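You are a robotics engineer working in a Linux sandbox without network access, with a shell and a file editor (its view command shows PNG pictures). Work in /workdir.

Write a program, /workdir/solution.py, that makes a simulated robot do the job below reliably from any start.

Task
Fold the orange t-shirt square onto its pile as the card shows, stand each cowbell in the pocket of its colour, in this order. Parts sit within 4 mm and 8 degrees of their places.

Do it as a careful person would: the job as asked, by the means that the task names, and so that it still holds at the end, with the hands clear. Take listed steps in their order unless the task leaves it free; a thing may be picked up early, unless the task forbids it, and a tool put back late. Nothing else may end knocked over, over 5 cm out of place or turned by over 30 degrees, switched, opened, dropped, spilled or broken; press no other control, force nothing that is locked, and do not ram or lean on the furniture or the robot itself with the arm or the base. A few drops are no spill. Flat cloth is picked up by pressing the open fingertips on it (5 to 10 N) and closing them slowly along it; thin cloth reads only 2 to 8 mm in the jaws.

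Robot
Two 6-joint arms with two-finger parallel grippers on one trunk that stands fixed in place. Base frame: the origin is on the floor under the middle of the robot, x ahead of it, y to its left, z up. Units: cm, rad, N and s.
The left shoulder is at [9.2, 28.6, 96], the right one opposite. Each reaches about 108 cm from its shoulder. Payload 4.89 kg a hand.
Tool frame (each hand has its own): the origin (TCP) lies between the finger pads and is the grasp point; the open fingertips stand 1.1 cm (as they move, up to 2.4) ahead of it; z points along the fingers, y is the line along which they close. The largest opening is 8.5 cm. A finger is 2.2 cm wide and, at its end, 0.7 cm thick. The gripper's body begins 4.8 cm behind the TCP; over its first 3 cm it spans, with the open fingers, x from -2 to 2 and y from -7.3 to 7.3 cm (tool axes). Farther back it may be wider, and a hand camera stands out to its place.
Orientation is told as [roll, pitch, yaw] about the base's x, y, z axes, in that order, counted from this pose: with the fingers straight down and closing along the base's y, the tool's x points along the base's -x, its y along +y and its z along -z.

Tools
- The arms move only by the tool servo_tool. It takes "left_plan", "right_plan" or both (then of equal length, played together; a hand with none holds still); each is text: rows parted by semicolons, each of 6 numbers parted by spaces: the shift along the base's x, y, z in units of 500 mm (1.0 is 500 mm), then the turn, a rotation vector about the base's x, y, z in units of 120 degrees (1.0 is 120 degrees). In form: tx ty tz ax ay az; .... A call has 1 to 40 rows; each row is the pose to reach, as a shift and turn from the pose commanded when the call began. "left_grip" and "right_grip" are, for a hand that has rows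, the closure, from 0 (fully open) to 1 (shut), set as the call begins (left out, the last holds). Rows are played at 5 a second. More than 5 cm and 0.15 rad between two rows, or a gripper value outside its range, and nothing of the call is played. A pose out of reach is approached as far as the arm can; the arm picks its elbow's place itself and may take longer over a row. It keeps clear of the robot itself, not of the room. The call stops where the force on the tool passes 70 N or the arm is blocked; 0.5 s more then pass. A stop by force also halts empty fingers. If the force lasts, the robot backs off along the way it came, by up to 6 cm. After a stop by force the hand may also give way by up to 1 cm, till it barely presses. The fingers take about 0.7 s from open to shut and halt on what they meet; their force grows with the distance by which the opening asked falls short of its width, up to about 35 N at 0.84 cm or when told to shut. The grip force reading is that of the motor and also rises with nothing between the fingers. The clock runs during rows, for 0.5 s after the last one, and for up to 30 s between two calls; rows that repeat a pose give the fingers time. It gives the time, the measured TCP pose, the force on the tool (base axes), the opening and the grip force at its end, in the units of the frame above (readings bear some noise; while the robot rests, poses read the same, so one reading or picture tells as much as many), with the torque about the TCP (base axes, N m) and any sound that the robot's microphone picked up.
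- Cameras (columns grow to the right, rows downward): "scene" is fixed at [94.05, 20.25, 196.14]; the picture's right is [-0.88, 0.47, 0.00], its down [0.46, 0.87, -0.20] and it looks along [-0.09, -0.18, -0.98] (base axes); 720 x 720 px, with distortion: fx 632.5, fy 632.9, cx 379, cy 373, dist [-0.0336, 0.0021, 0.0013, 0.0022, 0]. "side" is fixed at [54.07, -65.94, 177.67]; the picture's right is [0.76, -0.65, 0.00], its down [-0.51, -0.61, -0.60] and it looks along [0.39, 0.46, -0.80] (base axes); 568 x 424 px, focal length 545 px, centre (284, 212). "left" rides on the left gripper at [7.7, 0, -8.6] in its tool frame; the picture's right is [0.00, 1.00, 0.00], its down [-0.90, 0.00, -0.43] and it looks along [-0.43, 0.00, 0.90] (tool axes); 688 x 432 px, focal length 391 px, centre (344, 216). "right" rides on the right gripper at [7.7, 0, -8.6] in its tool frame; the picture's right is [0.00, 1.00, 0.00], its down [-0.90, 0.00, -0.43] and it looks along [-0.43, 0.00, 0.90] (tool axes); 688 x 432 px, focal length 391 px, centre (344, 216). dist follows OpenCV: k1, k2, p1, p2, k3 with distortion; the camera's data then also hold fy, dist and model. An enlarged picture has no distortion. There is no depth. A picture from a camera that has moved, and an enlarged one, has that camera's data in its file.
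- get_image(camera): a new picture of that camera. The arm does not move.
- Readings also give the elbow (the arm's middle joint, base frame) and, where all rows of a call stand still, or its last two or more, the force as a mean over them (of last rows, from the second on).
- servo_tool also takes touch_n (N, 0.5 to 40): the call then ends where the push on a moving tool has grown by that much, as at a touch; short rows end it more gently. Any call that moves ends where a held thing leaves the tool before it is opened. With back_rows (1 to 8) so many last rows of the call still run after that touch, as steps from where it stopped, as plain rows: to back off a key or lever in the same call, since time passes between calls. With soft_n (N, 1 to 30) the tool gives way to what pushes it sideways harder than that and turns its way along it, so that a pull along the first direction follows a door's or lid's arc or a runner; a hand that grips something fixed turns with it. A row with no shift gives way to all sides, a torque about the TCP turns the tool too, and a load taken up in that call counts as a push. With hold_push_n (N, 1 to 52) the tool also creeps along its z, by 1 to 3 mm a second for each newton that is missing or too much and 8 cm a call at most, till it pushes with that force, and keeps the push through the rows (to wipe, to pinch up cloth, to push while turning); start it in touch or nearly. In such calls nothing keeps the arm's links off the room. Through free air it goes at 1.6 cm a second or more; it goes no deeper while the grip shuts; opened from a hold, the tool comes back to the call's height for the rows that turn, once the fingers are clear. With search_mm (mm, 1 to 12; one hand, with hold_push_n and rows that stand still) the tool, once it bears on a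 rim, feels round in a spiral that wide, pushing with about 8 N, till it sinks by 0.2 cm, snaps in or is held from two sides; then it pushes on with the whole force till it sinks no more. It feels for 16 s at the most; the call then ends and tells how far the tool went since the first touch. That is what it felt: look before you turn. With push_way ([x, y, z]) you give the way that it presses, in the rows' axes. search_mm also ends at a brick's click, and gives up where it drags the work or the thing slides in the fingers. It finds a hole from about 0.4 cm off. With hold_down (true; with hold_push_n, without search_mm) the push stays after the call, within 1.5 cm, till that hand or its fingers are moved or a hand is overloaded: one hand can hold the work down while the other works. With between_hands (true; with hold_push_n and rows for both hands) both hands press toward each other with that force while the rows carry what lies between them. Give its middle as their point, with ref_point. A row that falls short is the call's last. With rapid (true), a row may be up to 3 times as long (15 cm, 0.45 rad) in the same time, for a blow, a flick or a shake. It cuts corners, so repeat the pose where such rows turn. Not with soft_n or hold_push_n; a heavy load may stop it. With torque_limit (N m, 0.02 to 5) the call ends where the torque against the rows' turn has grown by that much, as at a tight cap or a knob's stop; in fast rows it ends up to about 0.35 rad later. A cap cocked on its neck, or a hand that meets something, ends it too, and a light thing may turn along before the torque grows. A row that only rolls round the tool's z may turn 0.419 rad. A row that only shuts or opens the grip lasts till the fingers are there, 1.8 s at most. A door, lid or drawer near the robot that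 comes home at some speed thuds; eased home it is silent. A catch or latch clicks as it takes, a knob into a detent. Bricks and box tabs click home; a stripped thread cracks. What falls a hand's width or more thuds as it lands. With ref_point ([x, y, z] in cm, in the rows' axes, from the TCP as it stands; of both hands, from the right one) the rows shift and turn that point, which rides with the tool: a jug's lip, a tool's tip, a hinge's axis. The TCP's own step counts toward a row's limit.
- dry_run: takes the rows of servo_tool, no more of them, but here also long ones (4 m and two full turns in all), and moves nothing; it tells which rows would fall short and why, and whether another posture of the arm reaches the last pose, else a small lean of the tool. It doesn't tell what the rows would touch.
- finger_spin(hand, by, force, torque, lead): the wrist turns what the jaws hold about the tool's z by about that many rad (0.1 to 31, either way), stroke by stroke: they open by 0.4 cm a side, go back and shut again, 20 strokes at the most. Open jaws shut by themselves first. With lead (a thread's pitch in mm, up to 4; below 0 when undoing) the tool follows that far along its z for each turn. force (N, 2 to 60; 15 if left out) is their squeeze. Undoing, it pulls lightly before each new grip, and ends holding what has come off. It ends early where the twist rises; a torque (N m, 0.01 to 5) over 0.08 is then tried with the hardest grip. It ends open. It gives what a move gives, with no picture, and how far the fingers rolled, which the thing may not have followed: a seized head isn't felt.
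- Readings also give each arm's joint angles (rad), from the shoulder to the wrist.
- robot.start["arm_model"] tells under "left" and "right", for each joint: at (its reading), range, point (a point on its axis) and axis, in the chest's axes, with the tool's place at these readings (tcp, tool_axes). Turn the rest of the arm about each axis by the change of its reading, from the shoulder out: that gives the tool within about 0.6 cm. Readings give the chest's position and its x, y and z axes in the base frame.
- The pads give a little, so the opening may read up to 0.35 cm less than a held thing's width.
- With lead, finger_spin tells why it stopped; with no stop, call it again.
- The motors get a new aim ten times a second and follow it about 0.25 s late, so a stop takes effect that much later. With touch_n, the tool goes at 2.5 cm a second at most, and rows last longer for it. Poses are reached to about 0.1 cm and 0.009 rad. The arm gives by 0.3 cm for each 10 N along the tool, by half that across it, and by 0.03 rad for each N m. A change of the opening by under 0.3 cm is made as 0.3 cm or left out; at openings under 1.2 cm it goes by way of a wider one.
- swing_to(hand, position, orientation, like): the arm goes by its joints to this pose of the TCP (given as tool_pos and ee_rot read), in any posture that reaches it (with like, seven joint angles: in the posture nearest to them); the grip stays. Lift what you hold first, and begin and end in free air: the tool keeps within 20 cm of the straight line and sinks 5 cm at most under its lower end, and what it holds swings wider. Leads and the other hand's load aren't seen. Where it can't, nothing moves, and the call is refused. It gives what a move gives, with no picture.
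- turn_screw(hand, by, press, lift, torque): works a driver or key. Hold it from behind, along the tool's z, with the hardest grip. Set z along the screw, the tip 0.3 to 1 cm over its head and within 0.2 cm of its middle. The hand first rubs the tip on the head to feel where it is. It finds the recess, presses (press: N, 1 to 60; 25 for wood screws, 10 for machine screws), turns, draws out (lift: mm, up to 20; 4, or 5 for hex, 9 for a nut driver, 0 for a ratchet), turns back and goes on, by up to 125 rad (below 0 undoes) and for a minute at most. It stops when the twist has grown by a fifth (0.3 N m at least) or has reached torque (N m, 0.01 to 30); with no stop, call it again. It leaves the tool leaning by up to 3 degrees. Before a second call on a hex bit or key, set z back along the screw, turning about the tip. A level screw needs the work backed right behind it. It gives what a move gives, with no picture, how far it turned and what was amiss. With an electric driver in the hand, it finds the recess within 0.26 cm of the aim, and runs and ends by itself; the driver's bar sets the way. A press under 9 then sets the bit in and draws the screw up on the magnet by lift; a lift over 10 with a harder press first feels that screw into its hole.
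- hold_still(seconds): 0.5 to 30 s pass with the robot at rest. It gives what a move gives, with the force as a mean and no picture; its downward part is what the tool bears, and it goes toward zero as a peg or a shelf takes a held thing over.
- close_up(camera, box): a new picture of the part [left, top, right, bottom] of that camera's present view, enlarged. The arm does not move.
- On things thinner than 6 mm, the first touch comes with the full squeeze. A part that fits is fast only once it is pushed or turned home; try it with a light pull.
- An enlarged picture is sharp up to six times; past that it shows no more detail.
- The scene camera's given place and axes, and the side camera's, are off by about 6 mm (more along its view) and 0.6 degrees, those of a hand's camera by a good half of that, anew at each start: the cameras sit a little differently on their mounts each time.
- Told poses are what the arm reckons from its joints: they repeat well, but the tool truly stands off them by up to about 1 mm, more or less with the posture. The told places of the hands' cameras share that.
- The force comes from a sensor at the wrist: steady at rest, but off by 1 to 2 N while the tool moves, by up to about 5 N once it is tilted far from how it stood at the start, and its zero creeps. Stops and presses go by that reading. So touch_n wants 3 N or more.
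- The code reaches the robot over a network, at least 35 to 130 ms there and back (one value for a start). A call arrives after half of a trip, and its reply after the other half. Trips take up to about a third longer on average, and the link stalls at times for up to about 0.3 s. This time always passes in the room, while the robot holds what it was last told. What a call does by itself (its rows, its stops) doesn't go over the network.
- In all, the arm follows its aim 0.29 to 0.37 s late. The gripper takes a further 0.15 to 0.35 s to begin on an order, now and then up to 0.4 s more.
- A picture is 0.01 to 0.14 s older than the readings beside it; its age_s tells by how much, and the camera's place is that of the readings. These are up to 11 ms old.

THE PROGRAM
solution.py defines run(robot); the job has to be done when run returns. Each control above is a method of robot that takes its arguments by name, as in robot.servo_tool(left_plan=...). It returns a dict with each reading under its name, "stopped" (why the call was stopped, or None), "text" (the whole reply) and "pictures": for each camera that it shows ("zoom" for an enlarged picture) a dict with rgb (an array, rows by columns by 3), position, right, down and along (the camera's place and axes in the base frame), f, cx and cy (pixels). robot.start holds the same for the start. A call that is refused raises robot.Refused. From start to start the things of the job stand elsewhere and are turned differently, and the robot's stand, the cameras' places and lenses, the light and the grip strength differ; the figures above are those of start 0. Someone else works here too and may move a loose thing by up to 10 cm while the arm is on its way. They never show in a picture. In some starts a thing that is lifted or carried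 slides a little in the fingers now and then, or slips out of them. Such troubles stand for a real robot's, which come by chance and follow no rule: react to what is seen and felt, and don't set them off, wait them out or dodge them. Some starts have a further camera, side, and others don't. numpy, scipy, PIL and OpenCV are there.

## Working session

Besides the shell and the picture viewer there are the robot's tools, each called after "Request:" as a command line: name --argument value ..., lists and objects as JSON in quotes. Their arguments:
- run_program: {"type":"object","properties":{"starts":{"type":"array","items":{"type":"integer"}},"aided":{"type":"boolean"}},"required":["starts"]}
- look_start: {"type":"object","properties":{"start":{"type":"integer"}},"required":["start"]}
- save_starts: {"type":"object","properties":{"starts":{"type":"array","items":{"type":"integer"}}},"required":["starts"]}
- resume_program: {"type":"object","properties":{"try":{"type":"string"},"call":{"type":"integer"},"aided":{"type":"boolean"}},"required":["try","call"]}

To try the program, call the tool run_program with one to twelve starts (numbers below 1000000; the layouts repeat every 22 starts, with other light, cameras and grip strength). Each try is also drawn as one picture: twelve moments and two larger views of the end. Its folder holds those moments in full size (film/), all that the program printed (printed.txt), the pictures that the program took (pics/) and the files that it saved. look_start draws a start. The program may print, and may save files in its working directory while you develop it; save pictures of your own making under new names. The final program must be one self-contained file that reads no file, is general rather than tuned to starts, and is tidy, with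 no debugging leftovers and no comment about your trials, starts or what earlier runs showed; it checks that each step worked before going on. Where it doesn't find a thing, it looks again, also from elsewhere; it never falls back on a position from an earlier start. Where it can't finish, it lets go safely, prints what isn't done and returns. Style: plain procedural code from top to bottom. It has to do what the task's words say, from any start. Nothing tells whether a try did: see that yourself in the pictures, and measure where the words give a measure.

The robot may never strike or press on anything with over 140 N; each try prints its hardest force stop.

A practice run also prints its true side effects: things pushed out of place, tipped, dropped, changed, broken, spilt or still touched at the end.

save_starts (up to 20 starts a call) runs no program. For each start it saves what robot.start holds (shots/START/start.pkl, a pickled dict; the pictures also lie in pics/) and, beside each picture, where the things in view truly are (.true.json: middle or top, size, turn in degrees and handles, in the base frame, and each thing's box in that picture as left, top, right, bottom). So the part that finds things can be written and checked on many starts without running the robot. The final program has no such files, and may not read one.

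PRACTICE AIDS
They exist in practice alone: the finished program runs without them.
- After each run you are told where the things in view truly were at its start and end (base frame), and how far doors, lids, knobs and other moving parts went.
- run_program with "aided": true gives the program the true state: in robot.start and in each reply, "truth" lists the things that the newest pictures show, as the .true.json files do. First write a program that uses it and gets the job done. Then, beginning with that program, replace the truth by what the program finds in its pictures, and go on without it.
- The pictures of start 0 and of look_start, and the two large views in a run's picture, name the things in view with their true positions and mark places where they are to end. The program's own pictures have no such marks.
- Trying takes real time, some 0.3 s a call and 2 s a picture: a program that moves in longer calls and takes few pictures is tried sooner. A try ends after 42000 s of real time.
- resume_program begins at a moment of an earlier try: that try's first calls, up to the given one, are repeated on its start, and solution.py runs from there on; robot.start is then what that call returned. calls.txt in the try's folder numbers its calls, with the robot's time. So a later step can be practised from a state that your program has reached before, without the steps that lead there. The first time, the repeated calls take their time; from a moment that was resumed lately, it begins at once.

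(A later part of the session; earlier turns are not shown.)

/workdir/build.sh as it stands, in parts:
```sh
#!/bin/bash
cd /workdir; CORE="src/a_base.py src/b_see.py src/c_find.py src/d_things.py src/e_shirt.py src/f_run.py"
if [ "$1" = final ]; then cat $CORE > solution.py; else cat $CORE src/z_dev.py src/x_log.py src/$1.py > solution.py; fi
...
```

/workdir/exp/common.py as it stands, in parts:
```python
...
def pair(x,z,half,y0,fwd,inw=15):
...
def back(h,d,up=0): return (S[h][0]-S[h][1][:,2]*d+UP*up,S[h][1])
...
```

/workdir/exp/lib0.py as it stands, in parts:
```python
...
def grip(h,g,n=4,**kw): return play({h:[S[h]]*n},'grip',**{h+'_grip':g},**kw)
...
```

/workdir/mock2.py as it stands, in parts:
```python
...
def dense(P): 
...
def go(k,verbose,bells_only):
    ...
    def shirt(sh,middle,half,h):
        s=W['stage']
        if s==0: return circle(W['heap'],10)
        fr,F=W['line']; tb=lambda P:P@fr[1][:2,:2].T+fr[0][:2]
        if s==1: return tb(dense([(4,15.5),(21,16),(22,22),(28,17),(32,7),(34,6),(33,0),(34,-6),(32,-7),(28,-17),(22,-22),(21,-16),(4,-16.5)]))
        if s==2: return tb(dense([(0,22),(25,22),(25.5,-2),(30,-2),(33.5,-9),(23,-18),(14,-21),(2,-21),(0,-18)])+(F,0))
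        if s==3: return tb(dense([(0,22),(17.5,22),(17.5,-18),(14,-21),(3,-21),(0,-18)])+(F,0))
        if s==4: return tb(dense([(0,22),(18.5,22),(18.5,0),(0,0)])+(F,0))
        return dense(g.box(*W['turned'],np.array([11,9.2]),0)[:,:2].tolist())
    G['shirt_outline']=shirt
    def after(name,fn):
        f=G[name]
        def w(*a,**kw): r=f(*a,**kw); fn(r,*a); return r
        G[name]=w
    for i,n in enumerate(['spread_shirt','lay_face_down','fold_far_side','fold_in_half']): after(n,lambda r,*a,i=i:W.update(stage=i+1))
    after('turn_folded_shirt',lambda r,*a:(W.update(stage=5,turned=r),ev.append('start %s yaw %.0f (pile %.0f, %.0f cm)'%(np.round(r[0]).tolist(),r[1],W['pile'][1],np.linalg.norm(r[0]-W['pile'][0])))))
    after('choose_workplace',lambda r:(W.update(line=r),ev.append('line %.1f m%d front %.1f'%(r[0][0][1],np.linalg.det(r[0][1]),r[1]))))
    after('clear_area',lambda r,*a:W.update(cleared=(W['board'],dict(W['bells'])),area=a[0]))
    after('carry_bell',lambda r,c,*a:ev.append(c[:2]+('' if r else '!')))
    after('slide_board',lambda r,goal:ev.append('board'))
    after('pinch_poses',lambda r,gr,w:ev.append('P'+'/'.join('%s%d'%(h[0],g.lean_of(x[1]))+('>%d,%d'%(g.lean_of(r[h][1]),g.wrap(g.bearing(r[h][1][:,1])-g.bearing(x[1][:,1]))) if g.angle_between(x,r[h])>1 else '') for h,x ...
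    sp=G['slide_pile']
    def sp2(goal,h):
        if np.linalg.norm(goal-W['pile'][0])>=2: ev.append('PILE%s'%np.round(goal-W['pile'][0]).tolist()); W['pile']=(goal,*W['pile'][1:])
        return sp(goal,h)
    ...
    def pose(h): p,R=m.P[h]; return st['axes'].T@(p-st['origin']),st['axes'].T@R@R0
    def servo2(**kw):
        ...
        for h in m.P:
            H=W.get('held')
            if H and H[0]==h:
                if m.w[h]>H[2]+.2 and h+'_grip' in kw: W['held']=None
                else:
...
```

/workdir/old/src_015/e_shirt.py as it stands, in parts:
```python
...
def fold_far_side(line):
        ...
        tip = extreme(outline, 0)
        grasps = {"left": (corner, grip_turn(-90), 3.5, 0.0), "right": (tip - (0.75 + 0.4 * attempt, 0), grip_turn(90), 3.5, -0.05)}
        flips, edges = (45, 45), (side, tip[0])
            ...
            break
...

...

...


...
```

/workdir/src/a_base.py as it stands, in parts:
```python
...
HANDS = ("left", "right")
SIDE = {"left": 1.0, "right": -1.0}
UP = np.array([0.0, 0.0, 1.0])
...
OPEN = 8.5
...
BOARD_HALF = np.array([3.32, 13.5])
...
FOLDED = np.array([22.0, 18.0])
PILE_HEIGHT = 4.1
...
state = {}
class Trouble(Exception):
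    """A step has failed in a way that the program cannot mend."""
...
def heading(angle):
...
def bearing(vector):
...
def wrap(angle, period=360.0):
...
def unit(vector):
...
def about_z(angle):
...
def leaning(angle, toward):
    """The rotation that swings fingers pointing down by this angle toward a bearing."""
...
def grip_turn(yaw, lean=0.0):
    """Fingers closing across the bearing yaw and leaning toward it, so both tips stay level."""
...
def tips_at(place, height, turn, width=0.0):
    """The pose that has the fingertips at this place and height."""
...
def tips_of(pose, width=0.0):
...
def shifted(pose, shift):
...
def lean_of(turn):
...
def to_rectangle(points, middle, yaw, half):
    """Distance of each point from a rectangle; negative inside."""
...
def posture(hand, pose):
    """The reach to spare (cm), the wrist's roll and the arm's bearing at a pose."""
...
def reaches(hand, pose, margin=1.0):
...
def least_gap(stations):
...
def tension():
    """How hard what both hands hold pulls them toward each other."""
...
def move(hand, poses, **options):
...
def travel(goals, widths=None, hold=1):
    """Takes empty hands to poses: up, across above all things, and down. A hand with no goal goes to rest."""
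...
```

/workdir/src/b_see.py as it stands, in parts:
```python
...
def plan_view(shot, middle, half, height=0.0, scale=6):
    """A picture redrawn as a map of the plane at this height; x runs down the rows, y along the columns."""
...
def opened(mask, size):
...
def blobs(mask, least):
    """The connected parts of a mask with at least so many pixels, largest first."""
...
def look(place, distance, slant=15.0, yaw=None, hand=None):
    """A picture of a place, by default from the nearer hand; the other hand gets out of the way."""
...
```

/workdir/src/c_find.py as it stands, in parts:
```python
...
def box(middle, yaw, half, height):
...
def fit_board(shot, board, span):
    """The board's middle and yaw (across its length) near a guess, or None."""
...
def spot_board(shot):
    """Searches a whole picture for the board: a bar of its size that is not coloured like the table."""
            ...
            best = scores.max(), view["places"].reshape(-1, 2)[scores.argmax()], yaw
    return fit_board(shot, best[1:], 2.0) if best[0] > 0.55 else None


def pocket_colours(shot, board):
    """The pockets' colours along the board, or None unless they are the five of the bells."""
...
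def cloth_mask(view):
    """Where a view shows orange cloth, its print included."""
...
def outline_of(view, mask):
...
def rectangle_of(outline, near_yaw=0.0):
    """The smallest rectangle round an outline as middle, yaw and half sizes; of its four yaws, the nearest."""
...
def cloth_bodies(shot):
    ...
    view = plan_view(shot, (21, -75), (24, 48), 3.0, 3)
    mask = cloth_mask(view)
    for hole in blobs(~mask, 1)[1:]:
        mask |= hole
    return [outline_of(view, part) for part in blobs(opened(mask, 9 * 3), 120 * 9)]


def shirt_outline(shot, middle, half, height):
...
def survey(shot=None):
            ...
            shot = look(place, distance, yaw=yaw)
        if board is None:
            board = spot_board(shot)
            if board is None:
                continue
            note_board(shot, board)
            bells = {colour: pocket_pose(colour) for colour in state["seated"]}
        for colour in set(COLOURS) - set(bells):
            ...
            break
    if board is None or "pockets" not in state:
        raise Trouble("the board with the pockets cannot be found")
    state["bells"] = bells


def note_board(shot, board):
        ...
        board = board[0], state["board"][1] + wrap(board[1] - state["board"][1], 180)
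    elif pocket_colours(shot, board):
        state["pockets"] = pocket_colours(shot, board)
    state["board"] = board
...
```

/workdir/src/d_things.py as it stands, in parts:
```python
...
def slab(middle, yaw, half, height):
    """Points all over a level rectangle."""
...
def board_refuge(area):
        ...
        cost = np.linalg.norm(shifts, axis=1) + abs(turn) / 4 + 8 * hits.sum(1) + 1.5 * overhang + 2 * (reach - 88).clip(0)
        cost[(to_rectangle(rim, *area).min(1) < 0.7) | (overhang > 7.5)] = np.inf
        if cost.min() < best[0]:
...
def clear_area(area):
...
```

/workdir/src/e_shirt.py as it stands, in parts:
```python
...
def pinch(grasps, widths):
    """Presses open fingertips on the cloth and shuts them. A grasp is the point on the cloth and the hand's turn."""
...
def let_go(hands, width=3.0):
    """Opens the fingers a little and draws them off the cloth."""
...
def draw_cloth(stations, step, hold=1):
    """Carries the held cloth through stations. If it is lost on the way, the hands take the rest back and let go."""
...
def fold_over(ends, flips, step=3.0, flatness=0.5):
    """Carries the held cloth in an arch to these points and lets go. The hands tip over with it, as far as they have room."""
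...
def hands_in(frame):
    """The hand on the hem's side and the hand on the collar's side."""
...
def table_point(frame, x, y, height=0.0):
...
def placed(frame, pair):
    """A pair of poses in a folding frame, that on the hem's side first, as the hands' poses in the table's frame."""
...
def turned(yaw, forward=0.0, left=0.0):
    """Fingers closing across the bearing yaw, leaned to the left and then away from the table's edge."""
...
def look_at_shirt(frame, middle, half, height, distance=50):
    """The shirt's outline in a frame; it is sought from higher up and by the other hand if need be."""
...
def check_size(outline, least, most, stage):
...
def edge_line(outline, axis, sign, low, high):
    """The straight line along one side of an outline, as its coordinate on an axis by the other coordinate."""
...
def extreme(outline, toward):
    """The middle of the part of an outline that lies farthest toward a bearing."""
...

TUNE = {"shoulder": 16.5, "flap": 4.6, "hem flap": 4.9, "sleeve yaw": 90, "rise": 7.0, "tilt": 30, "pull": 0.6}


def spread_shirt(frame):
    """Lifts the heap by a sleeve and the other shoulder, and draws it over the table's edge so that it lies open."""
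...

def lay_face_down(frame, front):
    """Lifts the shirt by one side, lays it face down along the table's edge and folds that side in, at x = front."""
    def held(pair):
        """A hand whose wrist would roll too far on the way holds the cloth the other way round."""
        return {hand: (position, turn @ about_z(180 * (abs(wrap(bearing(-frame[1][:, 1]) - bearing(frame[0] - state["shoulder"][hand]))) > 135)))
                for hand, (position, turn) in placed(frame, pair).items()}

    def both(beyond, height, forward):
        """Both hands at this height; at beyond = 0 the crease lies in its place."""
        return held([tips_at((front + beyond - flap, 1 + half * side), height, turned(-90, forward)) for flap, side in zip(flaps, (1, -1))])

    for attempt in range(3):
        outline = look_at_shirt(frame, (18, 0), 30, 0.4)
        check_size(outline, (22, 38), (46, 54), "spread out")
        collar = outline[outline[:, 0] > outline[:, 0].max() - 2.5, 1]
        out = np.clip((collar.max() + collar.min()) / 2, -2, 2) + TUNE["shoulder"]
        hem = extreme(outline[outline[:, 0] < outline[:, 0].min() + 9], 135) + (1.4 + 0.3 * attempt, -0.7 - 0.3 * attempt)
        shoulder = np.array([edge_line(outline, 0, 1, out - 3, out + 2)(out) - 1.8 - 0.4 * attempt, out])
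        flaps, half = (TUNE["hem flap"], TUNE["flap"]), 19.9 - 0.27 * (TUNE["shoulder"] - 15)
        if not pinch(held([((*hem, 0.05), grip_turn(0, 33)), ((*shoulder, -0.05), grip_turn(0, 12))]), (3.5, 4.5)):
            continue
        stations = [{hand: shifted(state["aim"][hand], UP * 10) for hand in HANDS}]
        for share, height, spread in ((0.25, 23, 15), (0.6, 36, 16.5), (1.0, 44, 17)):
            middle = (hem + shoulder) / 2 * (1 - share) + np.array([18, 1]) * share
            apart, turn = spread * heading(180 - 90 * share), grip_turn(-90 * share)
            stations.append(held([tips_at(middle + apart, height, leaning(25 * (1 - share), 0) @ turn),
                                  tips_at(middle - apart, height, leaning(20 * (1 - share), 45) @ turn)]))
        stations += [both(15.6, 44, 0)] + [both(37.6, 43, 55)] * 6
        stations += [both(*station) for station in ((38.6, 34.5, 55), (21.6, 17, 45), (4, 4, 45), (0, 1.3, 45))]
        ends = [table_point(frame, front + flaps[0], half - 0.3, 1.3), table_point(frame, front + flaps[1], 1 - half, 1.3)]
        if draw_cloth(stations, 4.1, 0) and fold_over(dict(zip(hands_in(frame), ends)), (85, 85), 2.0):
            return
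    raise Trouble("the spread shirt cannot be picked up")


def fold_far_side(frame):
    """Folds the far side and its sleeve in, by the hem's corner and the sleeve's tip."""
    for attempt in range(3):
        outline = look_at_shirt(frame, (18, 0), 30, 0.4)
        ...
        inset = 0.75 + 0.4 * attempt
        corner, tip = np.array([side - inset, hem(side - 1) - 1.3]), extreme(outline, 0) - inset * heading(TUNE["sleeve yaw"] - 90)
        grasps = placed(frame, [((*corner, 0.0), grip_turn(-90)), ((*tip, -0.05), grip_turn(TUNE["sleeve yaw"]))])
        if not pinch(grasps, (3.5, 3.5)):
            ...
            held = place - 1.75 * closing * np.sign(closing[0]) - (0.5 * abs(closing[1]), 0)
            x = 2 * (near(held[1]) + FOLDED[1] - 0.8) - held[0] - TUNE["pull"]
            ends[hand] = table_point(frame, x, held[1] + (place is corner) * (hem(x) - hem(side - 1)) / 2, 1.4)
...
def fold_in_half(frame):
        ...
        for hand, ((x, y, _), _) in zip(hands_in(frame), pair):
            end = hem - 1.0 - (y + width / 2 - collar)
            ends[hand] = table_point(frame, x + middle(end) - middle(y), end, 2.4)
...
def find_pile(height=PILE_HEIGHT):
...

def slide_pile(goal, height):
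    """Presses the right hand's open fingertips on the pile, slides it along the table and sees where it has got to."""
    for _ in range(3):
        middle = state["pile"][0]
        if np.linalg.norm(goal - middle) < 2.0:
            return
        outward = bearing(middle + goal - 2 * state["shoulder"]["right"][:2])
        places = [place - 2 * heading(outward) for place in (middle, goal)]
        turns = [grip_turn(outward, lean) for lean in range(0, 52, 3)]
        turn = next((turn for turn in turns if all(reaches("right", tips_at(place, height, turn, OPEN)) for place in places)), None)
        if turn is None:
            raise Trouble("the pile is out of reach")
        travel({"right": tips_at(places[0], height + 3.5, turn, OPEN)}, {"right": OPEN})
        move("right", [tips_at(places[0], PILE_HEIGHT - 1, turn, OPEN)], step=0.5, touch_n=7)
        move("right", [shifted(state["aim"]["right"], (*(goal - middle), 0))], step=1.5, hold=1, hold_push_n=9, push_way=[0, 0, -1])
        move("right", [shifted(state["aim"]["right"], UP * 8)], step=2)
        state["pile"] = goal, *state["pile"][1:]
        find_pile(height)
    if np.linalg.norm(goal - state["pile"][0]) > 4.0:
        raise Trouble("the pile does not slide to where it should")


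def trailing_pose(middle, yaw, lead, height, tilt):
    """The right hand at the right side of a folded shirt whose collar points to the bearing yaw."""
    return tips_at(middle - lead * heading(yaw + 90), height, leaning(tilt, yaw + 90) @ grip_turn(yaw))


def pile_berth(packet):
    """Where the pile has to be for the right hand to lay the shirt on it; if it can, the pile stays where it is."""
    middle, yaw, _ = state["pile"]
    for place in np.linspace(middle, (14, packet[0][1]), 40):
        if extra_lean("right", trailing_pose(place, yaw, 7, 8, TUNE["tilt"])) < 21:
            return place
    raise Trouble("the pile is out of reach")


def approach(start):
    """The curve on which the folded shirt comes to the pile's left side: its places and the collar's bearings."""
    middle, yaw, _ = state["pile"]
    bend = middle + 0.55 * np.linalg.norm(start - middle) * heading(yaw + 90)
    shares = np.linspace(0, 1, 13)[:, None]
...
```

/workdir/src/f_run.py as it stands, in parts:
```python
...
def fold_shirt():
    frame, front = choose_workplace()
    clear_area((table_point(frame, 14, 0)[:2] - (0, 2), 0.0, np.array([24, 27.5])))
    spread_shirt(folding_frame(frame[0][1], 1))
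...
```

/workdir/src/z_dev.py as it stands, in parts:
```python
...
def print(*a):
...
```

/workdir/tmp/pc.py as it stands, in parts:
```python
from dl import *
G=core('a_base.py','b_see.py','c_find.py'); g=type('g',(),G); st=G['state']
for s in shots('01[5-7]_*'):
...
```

View /workdir/runs/017_start1616/pics/002_left.png

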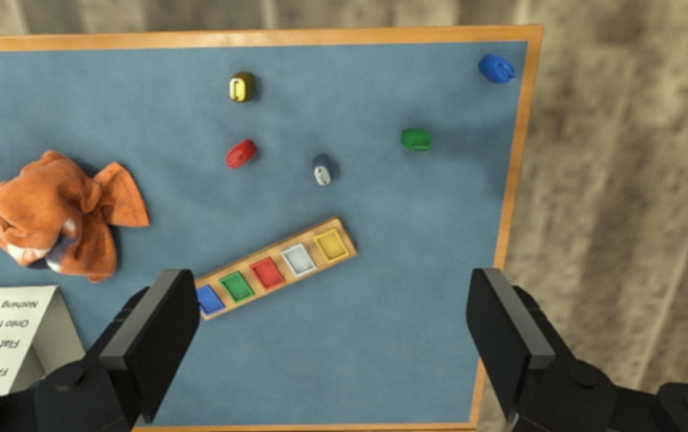

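```bash
cd /workdir
cat > tmp/sub.py <<'E'
def sub(path, old, new):
    path='/workdir/src/'+path; s=open(path).read(); assert s.count(old)==1, (path, s.count(old), old); open(path,'w').write(s.replace(old,new))
def cut(path, start, end, new):
    path='/workdir/src/'+path; s=open(path).read(); i=s.index(start); j=s.index(end,i) if end else len(s); open(path,'w').write(s[:i]+new+s[j:])
E
PYTHONPATH=tmp python3 - <<'E'
from sub import *
sub('c_find.py','''    return fit_board(shot, best[1:], 2.0) if best[0] > 0.55 else None''','''    if best[0] < 0.55 or not view["seen"][to_rectangle(view["places"], *best[1:], BOARD_HALF + (0, 3)) < 0].all():
        return None
    return fit_board(shot, best[1:], 2.0)''')
sub('c_find.py','''            board = spot_board(shot)
            if board is None:
                continue
''','''            board = spot_board(shot)
            if board is None or "pockets" not in state and not pocket_colours(shot, board):
                board = None
                continue
''')
sub('c_find.py','''    if board is None or "pockets" not in state:
        raise''','''    if board is None:
        raise''')
sub('c_find.py','''    elif pocket_colours(shot, board):
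        state''','''    else:
        state''')
sub('c_find.py','''    mask = cloth_mask(view)
    for hole in blobs(~mask, 1)[1:]:
        mask |= hole
    parts = [rectangle_of''','''    mask = cloth_mask(view)
    if "packet" in state:
        mask &= to_rectangle(view["behind"], *state["packet"]) > 0.3
    for hole in blobs(~mask, 1)[1:]:
        mask |= hole
    parts = [rectangle_of''')
sub('d_things.py','(overhang > 7.5)','(overhang > 2.0)')

cut('e_shirt.py','TUNE = {','def spread_shirt','''TUNE = {"depth": 3.3, "over": 1.5, "tip": 40, "slack": 0.5, "first tip": 8, "collar": 0.5, "press": 18}


''')
cut('e_shirt.py','def lay_face_down','def fold_far_side','''def lay_face_down(frame, front):
    """Lifts the shirt by one side, lays it face down along the table's edge and folds that side in, at x = front."""
    def held(pair):
        """A hand whose wrist would roll too far on the way holds the cloth the other way round."""
        return {hand: (position, turn @ about_z(180 * (abs(wrap(bearing(-frame[1][:, 1]) - bearing(frame[0] - state["shoulder"][hand]))) > 135)))
                for hand, (position, turn) in placed(frame, pair).items()}

    def both(beyond, height, forward):
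        """Both hands at this height; at beyond = 0 the crease lies in its place."""
        return held([tips_at((front + beyond - flap, 1 + half * side), height, turned(-90, forward)) for flap, side in zip(flaps, (1, -1))])

    for attempt in range(3):
        outline = look_at_shirt(frame, (18, 0), 30, 0.4)
        check_size(outline, (22, 38), (46, 54), "spread out")
        collar = outline[outline[:, 0] > outline[:, 0].max() - 2.5, 1]
        out = np.clip((collar.max() + collar.min()) / 2, -2, 2) + 15
        hem = extreme(outline[outline[:, 0] < outline[:, 0].min() + 9], 135) + (1.4 + 0.3 * attempt, -0.7 - 0.3 * attempt)
        shoulder = np.array([edge_line(outline, 0, 1, out - 3, out + 2)(out) - 1.8 - 0.4 * attempt, out])
        flaps, half = (4.9, 3.5), 19.5
        if not pinch(held([((*hem, 0.05), grip_turn(0, 33)), ((*shoulder, -0.05), grip_turn(0, 12))]), (3.5, 4.5)):
            continue
        stations = [{hand: shifted(state["aim"][hand], UP * 10) for hand in HANDS}]
        for share, height, spread in ((0.25, 23, 15), (0.6, 36, 16.5), (1.0, 44, 17)):
            middle = (hem + shoulder) / 2 * (1 - share) + np.array([18, 1]) * share
            apart, turn = spread * heading(180 - 90 * share), grip_turn(-90 * share)
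            stations.append(held([tips_at(middle + apart, height, leaning(25 * (1 - share), 0) @ turn),
                                  tips_at(middle - apart, height, leaning(20 * (1 - share), 45) @ turn)]))
        if not draw_cloth(stations + [both(15.6, 44, 0), both(37.6, 43, 55)], 4.1, 2):
            continue
        half += np.clip((4.0 - tension()) / 8, -1.3, 0.4)
        stations = [both(*station) for station in ((37.6, 43, 55), (38.6, 34.5, 55), (21.6, 17, 45), (4, 4, 45), (0, 1.3, 45))]
        ends = [table_point(frame, front + flaps[0], half - 0.3, 1.3), table_point(frame, front + flaps[1], 1 - half, 1.3)]
        if draw_cloth(stations, 4.1, 0) and fold_over(dict(zip(hands_in(frame), ends)), (85, 85), 2.0):
            return
    raise Trouble("the spread shirt cannot be picked up")


''')
sub('e_shirt.py','''extreme(outline, 0) - inset * heading(TUNE["sleeve yaw"] - 90)''','''extreme(outline, 0) - (inset, 0)''')
sub('e_shirt.py','''grip_turn(TUNE["sleeve yaw"])''','''grip_turn(90)''')
sub('e_shirt.py','''- held[0] - TUNE["pull"]''','''- held[0] - 0.6''')
sub('e_shirt.py','''end = hem - 1.0 - (y''','''end = hem - TUNE["collar"] - (y''')
cut('e_shirt.py','def slide_pile',None,'''def slide_pile(goal, height):
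    """Presses the right hand's open fingertips on the pile, slides it along the table and sees where it has got to."""
    for _ in range(3):
        middle = state["pile"][0]
        if np.linalg.norm(goal - middle) < 1.5:
            return
        outward = bearing(middle + goal - 2 * state["shoulder"]["right"][:2])
        places = [place - 2 * heading(outward) for place in (middle, goal)]
        turns = [grip_turn(outward, lean) for lean in range(0, 52, 3)]
        turn = next((turn for turn in turns if all(reaches("right", tips_at(place, height, turn, OPEN)) for place in places)), None)
        if turn is None:
            raise Trouble("the pile is out of reach")
        travel({"right": tips_at(places[0], height + 3, turn, OPEN)}, {"right": OPEN})
        if not move("right", [tips_at(places[0], PILE_HEIGHT - 1, turn, OPEN)], step=0.5, touch_n=7):
            here = state["aim"]["right"]
            slid = shifted(here, np.append(goal - middle + 0.4 * unit(goal - middle), 0))
            move("right", [here] * 6 + [slid], step=1.8, hold=1, hold_push_n=TUNE["press"], push_way=[0, 0, -1])
            state["pile"] = goal, *state["pile"][1:]
        move("right", [shifted(state["aim"]["right"], UP * 8)], step=2)
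        find_pile(height)
    if np.linalg.norm(goal - state["pile"][0]) > 4.0:
        raise Trouble("the pile does not slide to where it should")


def holding(grips, lying, ahead, height, tip_over):
    """Both hands with the folded shirt. The grips are places and turns in the frame of a shirt that lies so."""
    middle, yaw = lying[:2]
    return {hand: tips_at(middle + about_z(yaw)[:2, :2] @ (place + (ahead, 0)), height, leaning(tip_over, yaw) @ about_z(yaw) @ turn)
            for hand, (place, turn) in grips.items()}


def way_to_pile(grips, packet, pile):
    """The stations that take the folded shirt up by its fold and round, and those that lay it on the pile, open end first."""
    length = packet[2][0] - np.mean([place[0] for place, _ in grips.values()])
    clear, tip_over = PILE_HEIGHT + length + 2.5, TUNE["tip"]
    lift = [holding(grips, packet, *station) for station in ((0, 3, 5), (2, 10, 0), (4, clear, 0))]
    for share in (0.25, 0.5, 0.75, 1.0):
        lying = packet[0] + (pile[0] - packet[0]) * share, packet[1] + wrap(pile[1] - packet[1]) * share
        lift.append(holding(grips, lying, 4 + (length + TUNE["over"] - 4) * share ** 2, clear, tip_over * share ** 2))
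    lay = [holding(grips, pile, ahead, PILE_HEIGHT + height, tip_over) for ahead, height in (
        (length + TUNE["over"], length), (length + TUNE["over"] - 2, length - 3), (0.5 * length + 1, 0.5 * length - 0.5), (2.5, 3.2), (-TUNE["slack"], 1.9))]
    return lift, lay


def choose_grips(places, packet, pile):
    """The strain on the arms, and the grips at these places on the fold, for the hands' leans that suit the way best."""
    def stations(grips):
        lift, lay = way_to_pile(grips, packet, pile)
        return [holding(grips, packet, -2, 0.3, 8), *lift[2::2], lay[-1]]

    def strain(hand, grip):
        poses = [station[hand] for station in stations({hand: grip})]
        rolls = np.array([posture(hand, pose)[1] for pose in poses])
        twisted = np.abs(rolls).max() > 160 or np.abs(np.diff(rolls)).max() > 120
        return 99 * twisted + sum(max(0, 1.5 - posture(hand, pose)[0]) for pose in poses) + lean_of(grip[1]) / 40

    options = []
    for hand, place in places.items():
        grips = [(place, leaning(lean, -90 * SIDE[hand]) @ grip_turn(yaw)) for lean in (-10, 0, 12, 24, 36) for yaw in (90, -90)]
        options.append([(strain(hand, grip), grip) for grip in grips])
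    best = (np.inf,)
    for (left_strain, left), (right_strain, right) in sorted(itertools.product(*options), key=lambda pair: pair[0][0] + pair[1][0]):
        if left_strain + right_strain < best[0]:
            grips = {"left": left, "right": right}
            best = min(best, (left_strain + right_strain + 4 * max(0, 4.2 - least_gap(stations(grips))), grips), key=lambda way: way[0])
    return best


def pile_berth(packet):
    """The place to which the pile is slid, clear of the folded shirt, for both hands to reach it."""
    home, yaw, half = state["pile"]
    room = packet[0] - 2 * heading(packet[1]), packet[1], packet[2] + (4.0, 2.0)
    nearest = np.array([1.2 - box(np.zeros(2), yaw, half, 0)[:, 0].min(), home[1]])
    while to_rectangle(slab(nearest + (0, 0.5), yaw, half, 0)[:, :2], *room).min() > 0 and nearest[1] < packet[0][1]:
        nearest += (0, 0.5)
    places = {hand: np.array([3.3 - packet[2][0], (packet[2][1] - 2.2) * side]) for hand, side in SIDE.items()}
    berths = np.linspace(nearest, home, 9)[:5]
    strains = np.array([choose_grips(places, packet, (berth, yaw))[0] for berth in berths])
    return berths[strains < strains.min() + 0.4][-1]


def see_packet(middle, yaw):
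    """Notes the folded shirt's rectangle, and returns its outline in that: x points to the collar."""
    outline = look_at_shirt((np.zeros(3), np.eye(3)), middle, 20, 1.0, 42)
    middle, yaw, _ = state["packet"] = rectangle_of(outline, yaw)
    outline = (outline - middle) @ about_z(yaw)[:2, :2]
    check_size(outline, FOLDED - 4, FOLDED + 6, "folded in half")
    return outline


def lift_onto_pile():
    """Pinches the folded shirt at both ends of its fold, lifts it so that it hangs, and lays it on the pile."""
    for attempt in range(3):
        outline = see_packet(*state["packet"][:2])
        packet, depth = state["packet"], TUNE["depth"] + 0.5 * attempt
        fold = edge_line(outline, 0, -1, 3 - packet[2][1], packet[2][1] - 3)
        places = {}
        for hand, side in SIDE.items():
            across = edge_line(outline, 1, side, fold(0) + 2, fold(0) + 9)(fold(0) + 3) - 2.2 * side
            places[hand] = np.array([fold(across) + depth, across])
        grips, width = choose_grips(places, packet, state["pile"])[1], depth + 0.8
        if pinch({hand: (tips_of(pose), pose[1]) for hand, pose in holding(grips, packet, -width / 2, 0.15, TUNE["first tip"]).items()}, (width, width)):
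            lift, lay = way_to_pile(grips, packet, state["pile"])
            if draw_cloth(lift, 2.6, 3) and draw_cloth(lay, 1.6):
                let_go(HANDS)
                del state["packet"]
                return
    raise Trouble("the folded shirt cannot be lifted onto its pile")


def overhang():
    """How far the stack stands out beyond the pile's own edges: at the collar, the left, the fold and the right."""
    middle, yaw, half = state["pile"]
    view = plan_view(look(middle, 42, 8, hand="right"), middle, 30, PILE_HEIGHT + 0.5, 5)
    parts = blobs(opened(cloth_mask(view), 7), 1)
    if not parts:
        raise Trouble("the pile cannot be found")
    local = (outline_of(view, parts[0]) - middle) @ about_z(yaw)[:2, :2]
    return np.concatenate([local.max(0) - half, -local.min(0) - half])


def put_on_pile(frame):
    """Fetches the pile to where both hands reach it, lays the folded shirt on it and slides it back."""
    see_packet(table_point(frame, 12, 10)[:2], bearing(frame[1][:, 1]))
    find_pile()
    home = state["pile"][0]
    slide_pile(pile_berth(state["packet"]), PILE_HEIGHT)
    lift_onto_pile()
    out = overhang().max()
    slide_pile(home, PILE_HEIGHT + 2)
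    if out > 2.5:
        print("Not done well: the shirt stands out over its pile by %.1f cm." % out)
''')
sub('f_run.py','''    clear_area((table_point(frame, 14, 0)[:2] - (0, 2), 0.0, np.array([24, 27.5])))''','''    clear_area((table_point(frame, 14, 0)[:2] - (0, 14.5), 0.0, np.array([24, 40])))''')
E
python3 - <<'E'
s=open('/workdir/mock2.py').read()
s=s.replace("""        return dense(g.box(*W['turned'],np.array([11,9.2]),0)[:,:2].tolist())\n""","")
i=s.index("    after('turn_folded_shirt'"); j=s.index("    after('choose_workplace'")
s=s[:i]+"""    def grips(r,places,packet,pile):
        if 'lift_onto_pile' in [f.name for f in traceback.extract_stack()]:
            W['turned']=pile[:2]; ev.append('GRIPS strain %.1f pile %s %.0f '%(r[0],np.round(pile[0]).tolist(),pile[1])+' '.join('%s lean %d cam %d'%(h[0],g.lean_of(t)*-np.sign(t[1,2])*g.SIDE[h],g.bearing(t[:,0])) for h,(p,t) in r[1].items()))
    after('choose_grips',grips)
"""+s[j:]
s=s.replace("if np.linalg.norm(goal-W['pile'][0])>=2:","if np.linalg.norm(goal-W['pile'][0])>=1.5:")
s=s.replace("            H=W.get('held')\n","            H=W.get('held')\n            if 'touch_n' in kw and 'slide_pile' in [f.name for f in traceback.extract_stack()]: stopped='touch'\n")
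open('/workdir/mock2.py','w').write(s)
E
cat par.sh; ./par.sh 0 1 2 3 4 5 6 7 8 9 10 11 12 13 14 15 16 17 18 19 20 21 2>&1 | cut -c1-420
```

```text
#!/bin/bash
# parallel mock audit: ./par.sh [flags] -- layouts
cd /workdir; F=(); while [[ "$1" == -* ]]; do F+=("$1"); shift; done
for k in "$@"; do echo $k; done | xargs -P $(nproc) -I{} sh -c "python3 mock2.py ${F[*]} {} > tmp/mock_{}.txt 2>&1"
for k in "$@"; do cat tmp/mock_$k.txt; done
== 0 sim 367 s, 334 calls, cpu 9: line -59.5 m1 front 2.6 re go board Pl15/r15 Pl32/r12 Pl0/r0>9,0 Pl38/r10>7,0 PILE[-4.0, 16.0] GRIPS strain 0.9 pile [15.0, -82.0] 14 l lean 36 cam 90 r lean 0 cam 90 Pl36/r8 PILE[4.0, -16.0] board go si re gr bl 
== 1 sim 391 s, 356 calls, cpu 8: line -52.8 m1 front 2.6 bl gr re board Pl15/r15 Pl32/r12 Pl0/r0 Pl38/r10>7,0 PILE[-4.0, 14.0] GRIPS strain 0.9 pile [15.0, -78.0] -8 l lean 36 cam 90 r lean 0 cam 90 Pl36/r8 PILE[4.0, -14.0] board go si re gr bl 
== 2 sim 361 s, 332 calls, cpu 7: line -52.4 m1 front 2.6 go si board Pl15/r15 Pl32/r12 Pl0/r0>6,0 Pl38>44,0/r10 PILE[-3.0, 23.0] GRIPS strain 0.9 pile [13.0, -71.0] -1 l lean 36 cam 90 r lean 0 cam 90 Pl36/r8 PILE[3.0, -23.0] board go si re gr bl 
== 3 sim 438 s, 376 calls, cpu 9: line -34.1 m-1 front 1.8 re si go bl board Pl15/r15>27,-30 Pr32/l12 Pr0/l0 Pr38/l10>7,0 PILE[-2.0, 30.0] GRIPS strain 1.3 pile [13.0, -68.0] -7 l lean 36 cam -90 r lean 0 cam -90 Pl36/r8 PILE[2.0, -30.0] board go si re gr bl 
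== 4 sim 371 s, 334 calls, cpu 7: line -53.5 m1 front 1.8 bl gr board Pl15/r15 Pl32/r12>24,15 Pl0>23,0/r0>29,-30 Pl38/r10>7,0 PILE[-9.0, 32.0] GRIPS strain 4.4 pile [12.0, -70.0] -2 l lean 36 cam 90 r lean -9 cam 90 Pl36/r12 PILE[9.0, -32.0] board go si re gr bl 
== 5 sim 316 s, 292 calls, cpu 5: line -58.3 m1 front 2.6 si re Pl15/r15 Pl32/r12 Pl0/r0 Pl10>7,0/r38 PILE[-1.0, 11.0] GRIPS strain 0.6 pile [14.0, -86.0] 9 l lean 23 cam 90 r lean 0 cam -90 Pl25/r8 PILE[1.0, -11.0] go si re gr bl 
== 6 sim 362 s, 332 calls, cpu 7: line -53.1 m1 front 2.6 bl re board Pl15/r15 Pl32/r12 Pl0/r0 Pl10>10,-15/r38 PILE[-2.0, 11.0] GRIPS strain 0.9 pile [16.0, -81.0] 10 l lean 36 cam 90 r lean 0 cam 90 Pl36/r8 PILE[2.0, -11.0] board go si re gr bl 
== 7 sim 361 s, 334 calls, cpu 7: line -54.1 m1 front 2.6 re bl board Pl15/r15 Pl32/r12 Pl0/r0 Pl38/r10>7,0 PILE[-3.0, 18.0] GRIPS strain 0.9 pile [15.0, -77.0] -10 l lean 36 cam 90 r lean 0 cam 90 Pl36/r8 PILE[3.0, -18.0] board go si re gr bl 
== 8 sim 372 s, 332 calls, cpu 8: line -46.3 m1 front 2.6 re go board Pl15/r15 Pl32/r12 Pl0/r0 Pl38/r10>7,0 PILE[-6.0, 22.0] GRIPS strain 0.6 pile [15.0, -66.0] -32 l lean 12 cam 90 r lean 12 cam 90 Pl14/r14 PILE[6.0, -22.0] board go si re gr bl 
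== 9 sim 411 s, 378 calls, cpu 9: line -53.9 m1 front 1.8 gr re bl go board Pl15/r15 Pl32/r12>24,0 Pl0>12,0/r0>23,-30 Pl38/r10>7,0 PILE[-6.0, 30.0] GRIPS strain 3.2 pile [12.0, -70.0] 0 l lean 36 cam 90 r lean 0 cam 90 Pl36/r8 PILE[6.0, -30.0] board go si re gr bl 
== 10 sim 411 s, 358 calls, cpu 9: line -47.3 m1 front 2.6 go si re board Pl15>21,0/r15 Pl32/r12 Pl0/r0 Pl38/r10>7,0 PILE[-4.0, 22.0] GRIPS strain 4.3 pile [15.0, -66.0] -24 l lean 36 cam 90 r lean 0 cam 90 Pl36/r8 PILE[4.0, -22.0] board go si re gr bl 
      187 move_through:260<draw_cloth:1260<lift_onto_pile:1584<put_on_pile:1608 ['left spare -7.2']
      189 move_through:260<draw_cloth:1260<lift_onto_pile:1584<put_on_pile:1608 ['left spare -7.6']
== 11 sim 376 s, 334 calls, cpu 8: line -53.9 m1 front 2.6 bl re board Pl15/r15 Pl32/r12 Pl0/r0 Pl38/r10>7,0 PILE[-2.0, 24.0] GRIPS strain 0.9 pile [14.0, -79.0] -9 l lean 36 cam 90 r lean 0 cam 90 Pl36/r8 PILE[2.0, -24.0] board go si re gr bl 
== 12 sim 358 s, 312 calls, cpu 7: line -49.0 m1 front 2.6 re board Pl15/r15 Pl32/r12 Pl0/r0 Pl38/r10>7,0 PILE[-7.0, 26.0] GRIPS strain 4.0 pile [15.0, -68.0] -22 l lean 36 cam 90 r lean 0 cam 90 Pl36/r8 PILE[7.0, -26.0] board go si re gr bl 
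      141 move_through:260<draw_cloth:1260<lift_onto_pile:1584<put_on_pile:1608 ['left spare -7.0']
      143 move_through:260<draw_cloth:1260<lift_onto_pile:1584<put_on_pile:1608 ['left spare -5.2']
== 13 sim 462 s, 401 calls, cpu 9: line -41.7 m-1 front 1.8 go gr re bl board Pl15/r15>10,0 Pr32/l12 Pr0/l0 Pr38/l10>7,0 PILE[-7.0, 11.0] GRIPS strain 8.9 pile [15.0, -78.0] 20 l lean 36 cam 90 r lean 0 cam 90 Pl36/r8 PILE[7.0, -11.0] board go si re gr bl 
      139 move_through:260<draw_cloth:1260<spread_shirt:1369<w:40 ['left trunk 32']
      222 move_through:260<draw_cloth:1260<lift_onto_pile:1584<put_on_pile:1608 ['left spare -8.8', 'left low -7.8']
      224 let_go:1253<lift_onto_pile:1585<put_on_pile:1608<fold_shirt:1649 ['left spare -8.8', 'left low -7.7']
      226 move_through:260<let_go:1254<lift_onto_pile:1585<put_on_pile:1608 ['left spare -25.5', 'left low -16.7']
      228 move_through:260<travel:316<slide_pile:1493<sp2:55 ['left spare -38.8', 'left q6 3.08', 'left low -10.3']
== 14 sim 152 s, 151 calls, cpu 4: line -47.0 m-1 front 1.8 go gr bl si re board Trouble('the shirt lies out of reach')
== 15 sim 340 s, 312 calls, cpu 6: line -54.4 m1 front 2.6 re board Pl15/r15 Pl32/r12 Pl0/r0 Pl38/r10>7,0 PILE[-4.0, 20.0] GRIPS strain 0.9 pile [14.0, -82.0] 0 l lean 36 cam 90 r lean 0 cam 90 Pl36/r8 PILE[4.0, -20.0] board go si re gr bl 
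== 16 sim 164 s, 157 calls, cpu 5: line -29.4 m-1 front 1.8 re gr bl go si board Trouble('the shirt lies out of reach')
== 17 sim 486 s, 422 calls, cpu 9: line -33.9 m-1 front 1.8 bl re si gr go board Pl15>27,0/r15>17,0 Pr32/l12 Pr0>6,0/l0 Pr38/l10>7,0 PILE[-8.0, 28.0] GRIPS strain 1.5 pile [12.0, -68.0] 0 l lean 23 cam -90 r lean 0 cam -90 Pl25/r8 PILE[8.0, -28.0] board go si re gr bl 
== 18 sim 368 s, 334 calls, cpu 7: line -51.2 m1 front 2.6 re gr board Pl15/r15 Pl32/r12 Pl0/r0 Pl38>44,0/r10 PILE[-6.0, 23.0] GRIPS strain 0.9 pile [13.0, -70.0] 0 l lean 23 cam 90 r lean 12 cam 90 Pl25/r14 PILE[6.0, -23.0] board go si re gr bl 
== 19 sim 397 s, 352 calls, cpu 8: line -43.9 m1 front 1.8 bl re board Pl15/r15 Pl32/r12>24,0 Pl0>17,0/r0>23,-30 Pl38/r10>7,0 PILE[-6.0, 34.0] GRIPS strain 3.1 pile [12.0, -60.0] 0 l lean 36 cam 90 r lean 0 cam 90 Pl36/r8 PILE[6.0, -34.0] board go si re gr bl 
== 20 sim 371 s, 332 calls, cpu 7: line -51.0 m1 front 2.6 bl si board Pl15/r15 Pl32/r12 Pl0/r0>6,0 Pl38/r10>7,0 PILE[-8.0, 19.0] GRIPS strain 1.2 pile [14.0, -70.0] -6 l lean 36 cam 90 r lean 0 cam 90 Pl36/r8 PILE[8.0, -19.0] board go si re gr bl 
== 21 sim 381 s, 334 calls, cpu 7: line -51.4 m1 front 2.6 go gr board Pl15/r15 Pl32/r12 Pl0/r0 Pl38/r10>7,0 PILE[-4.0, 18.0] GRIPS strain 0.9 pile [14.0, -73.0] 0 l lean 36 cam 90 r lean 0 cam 90 Pl36/r8 PILE[4.0, -18.0] board go si re gr bl 
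```

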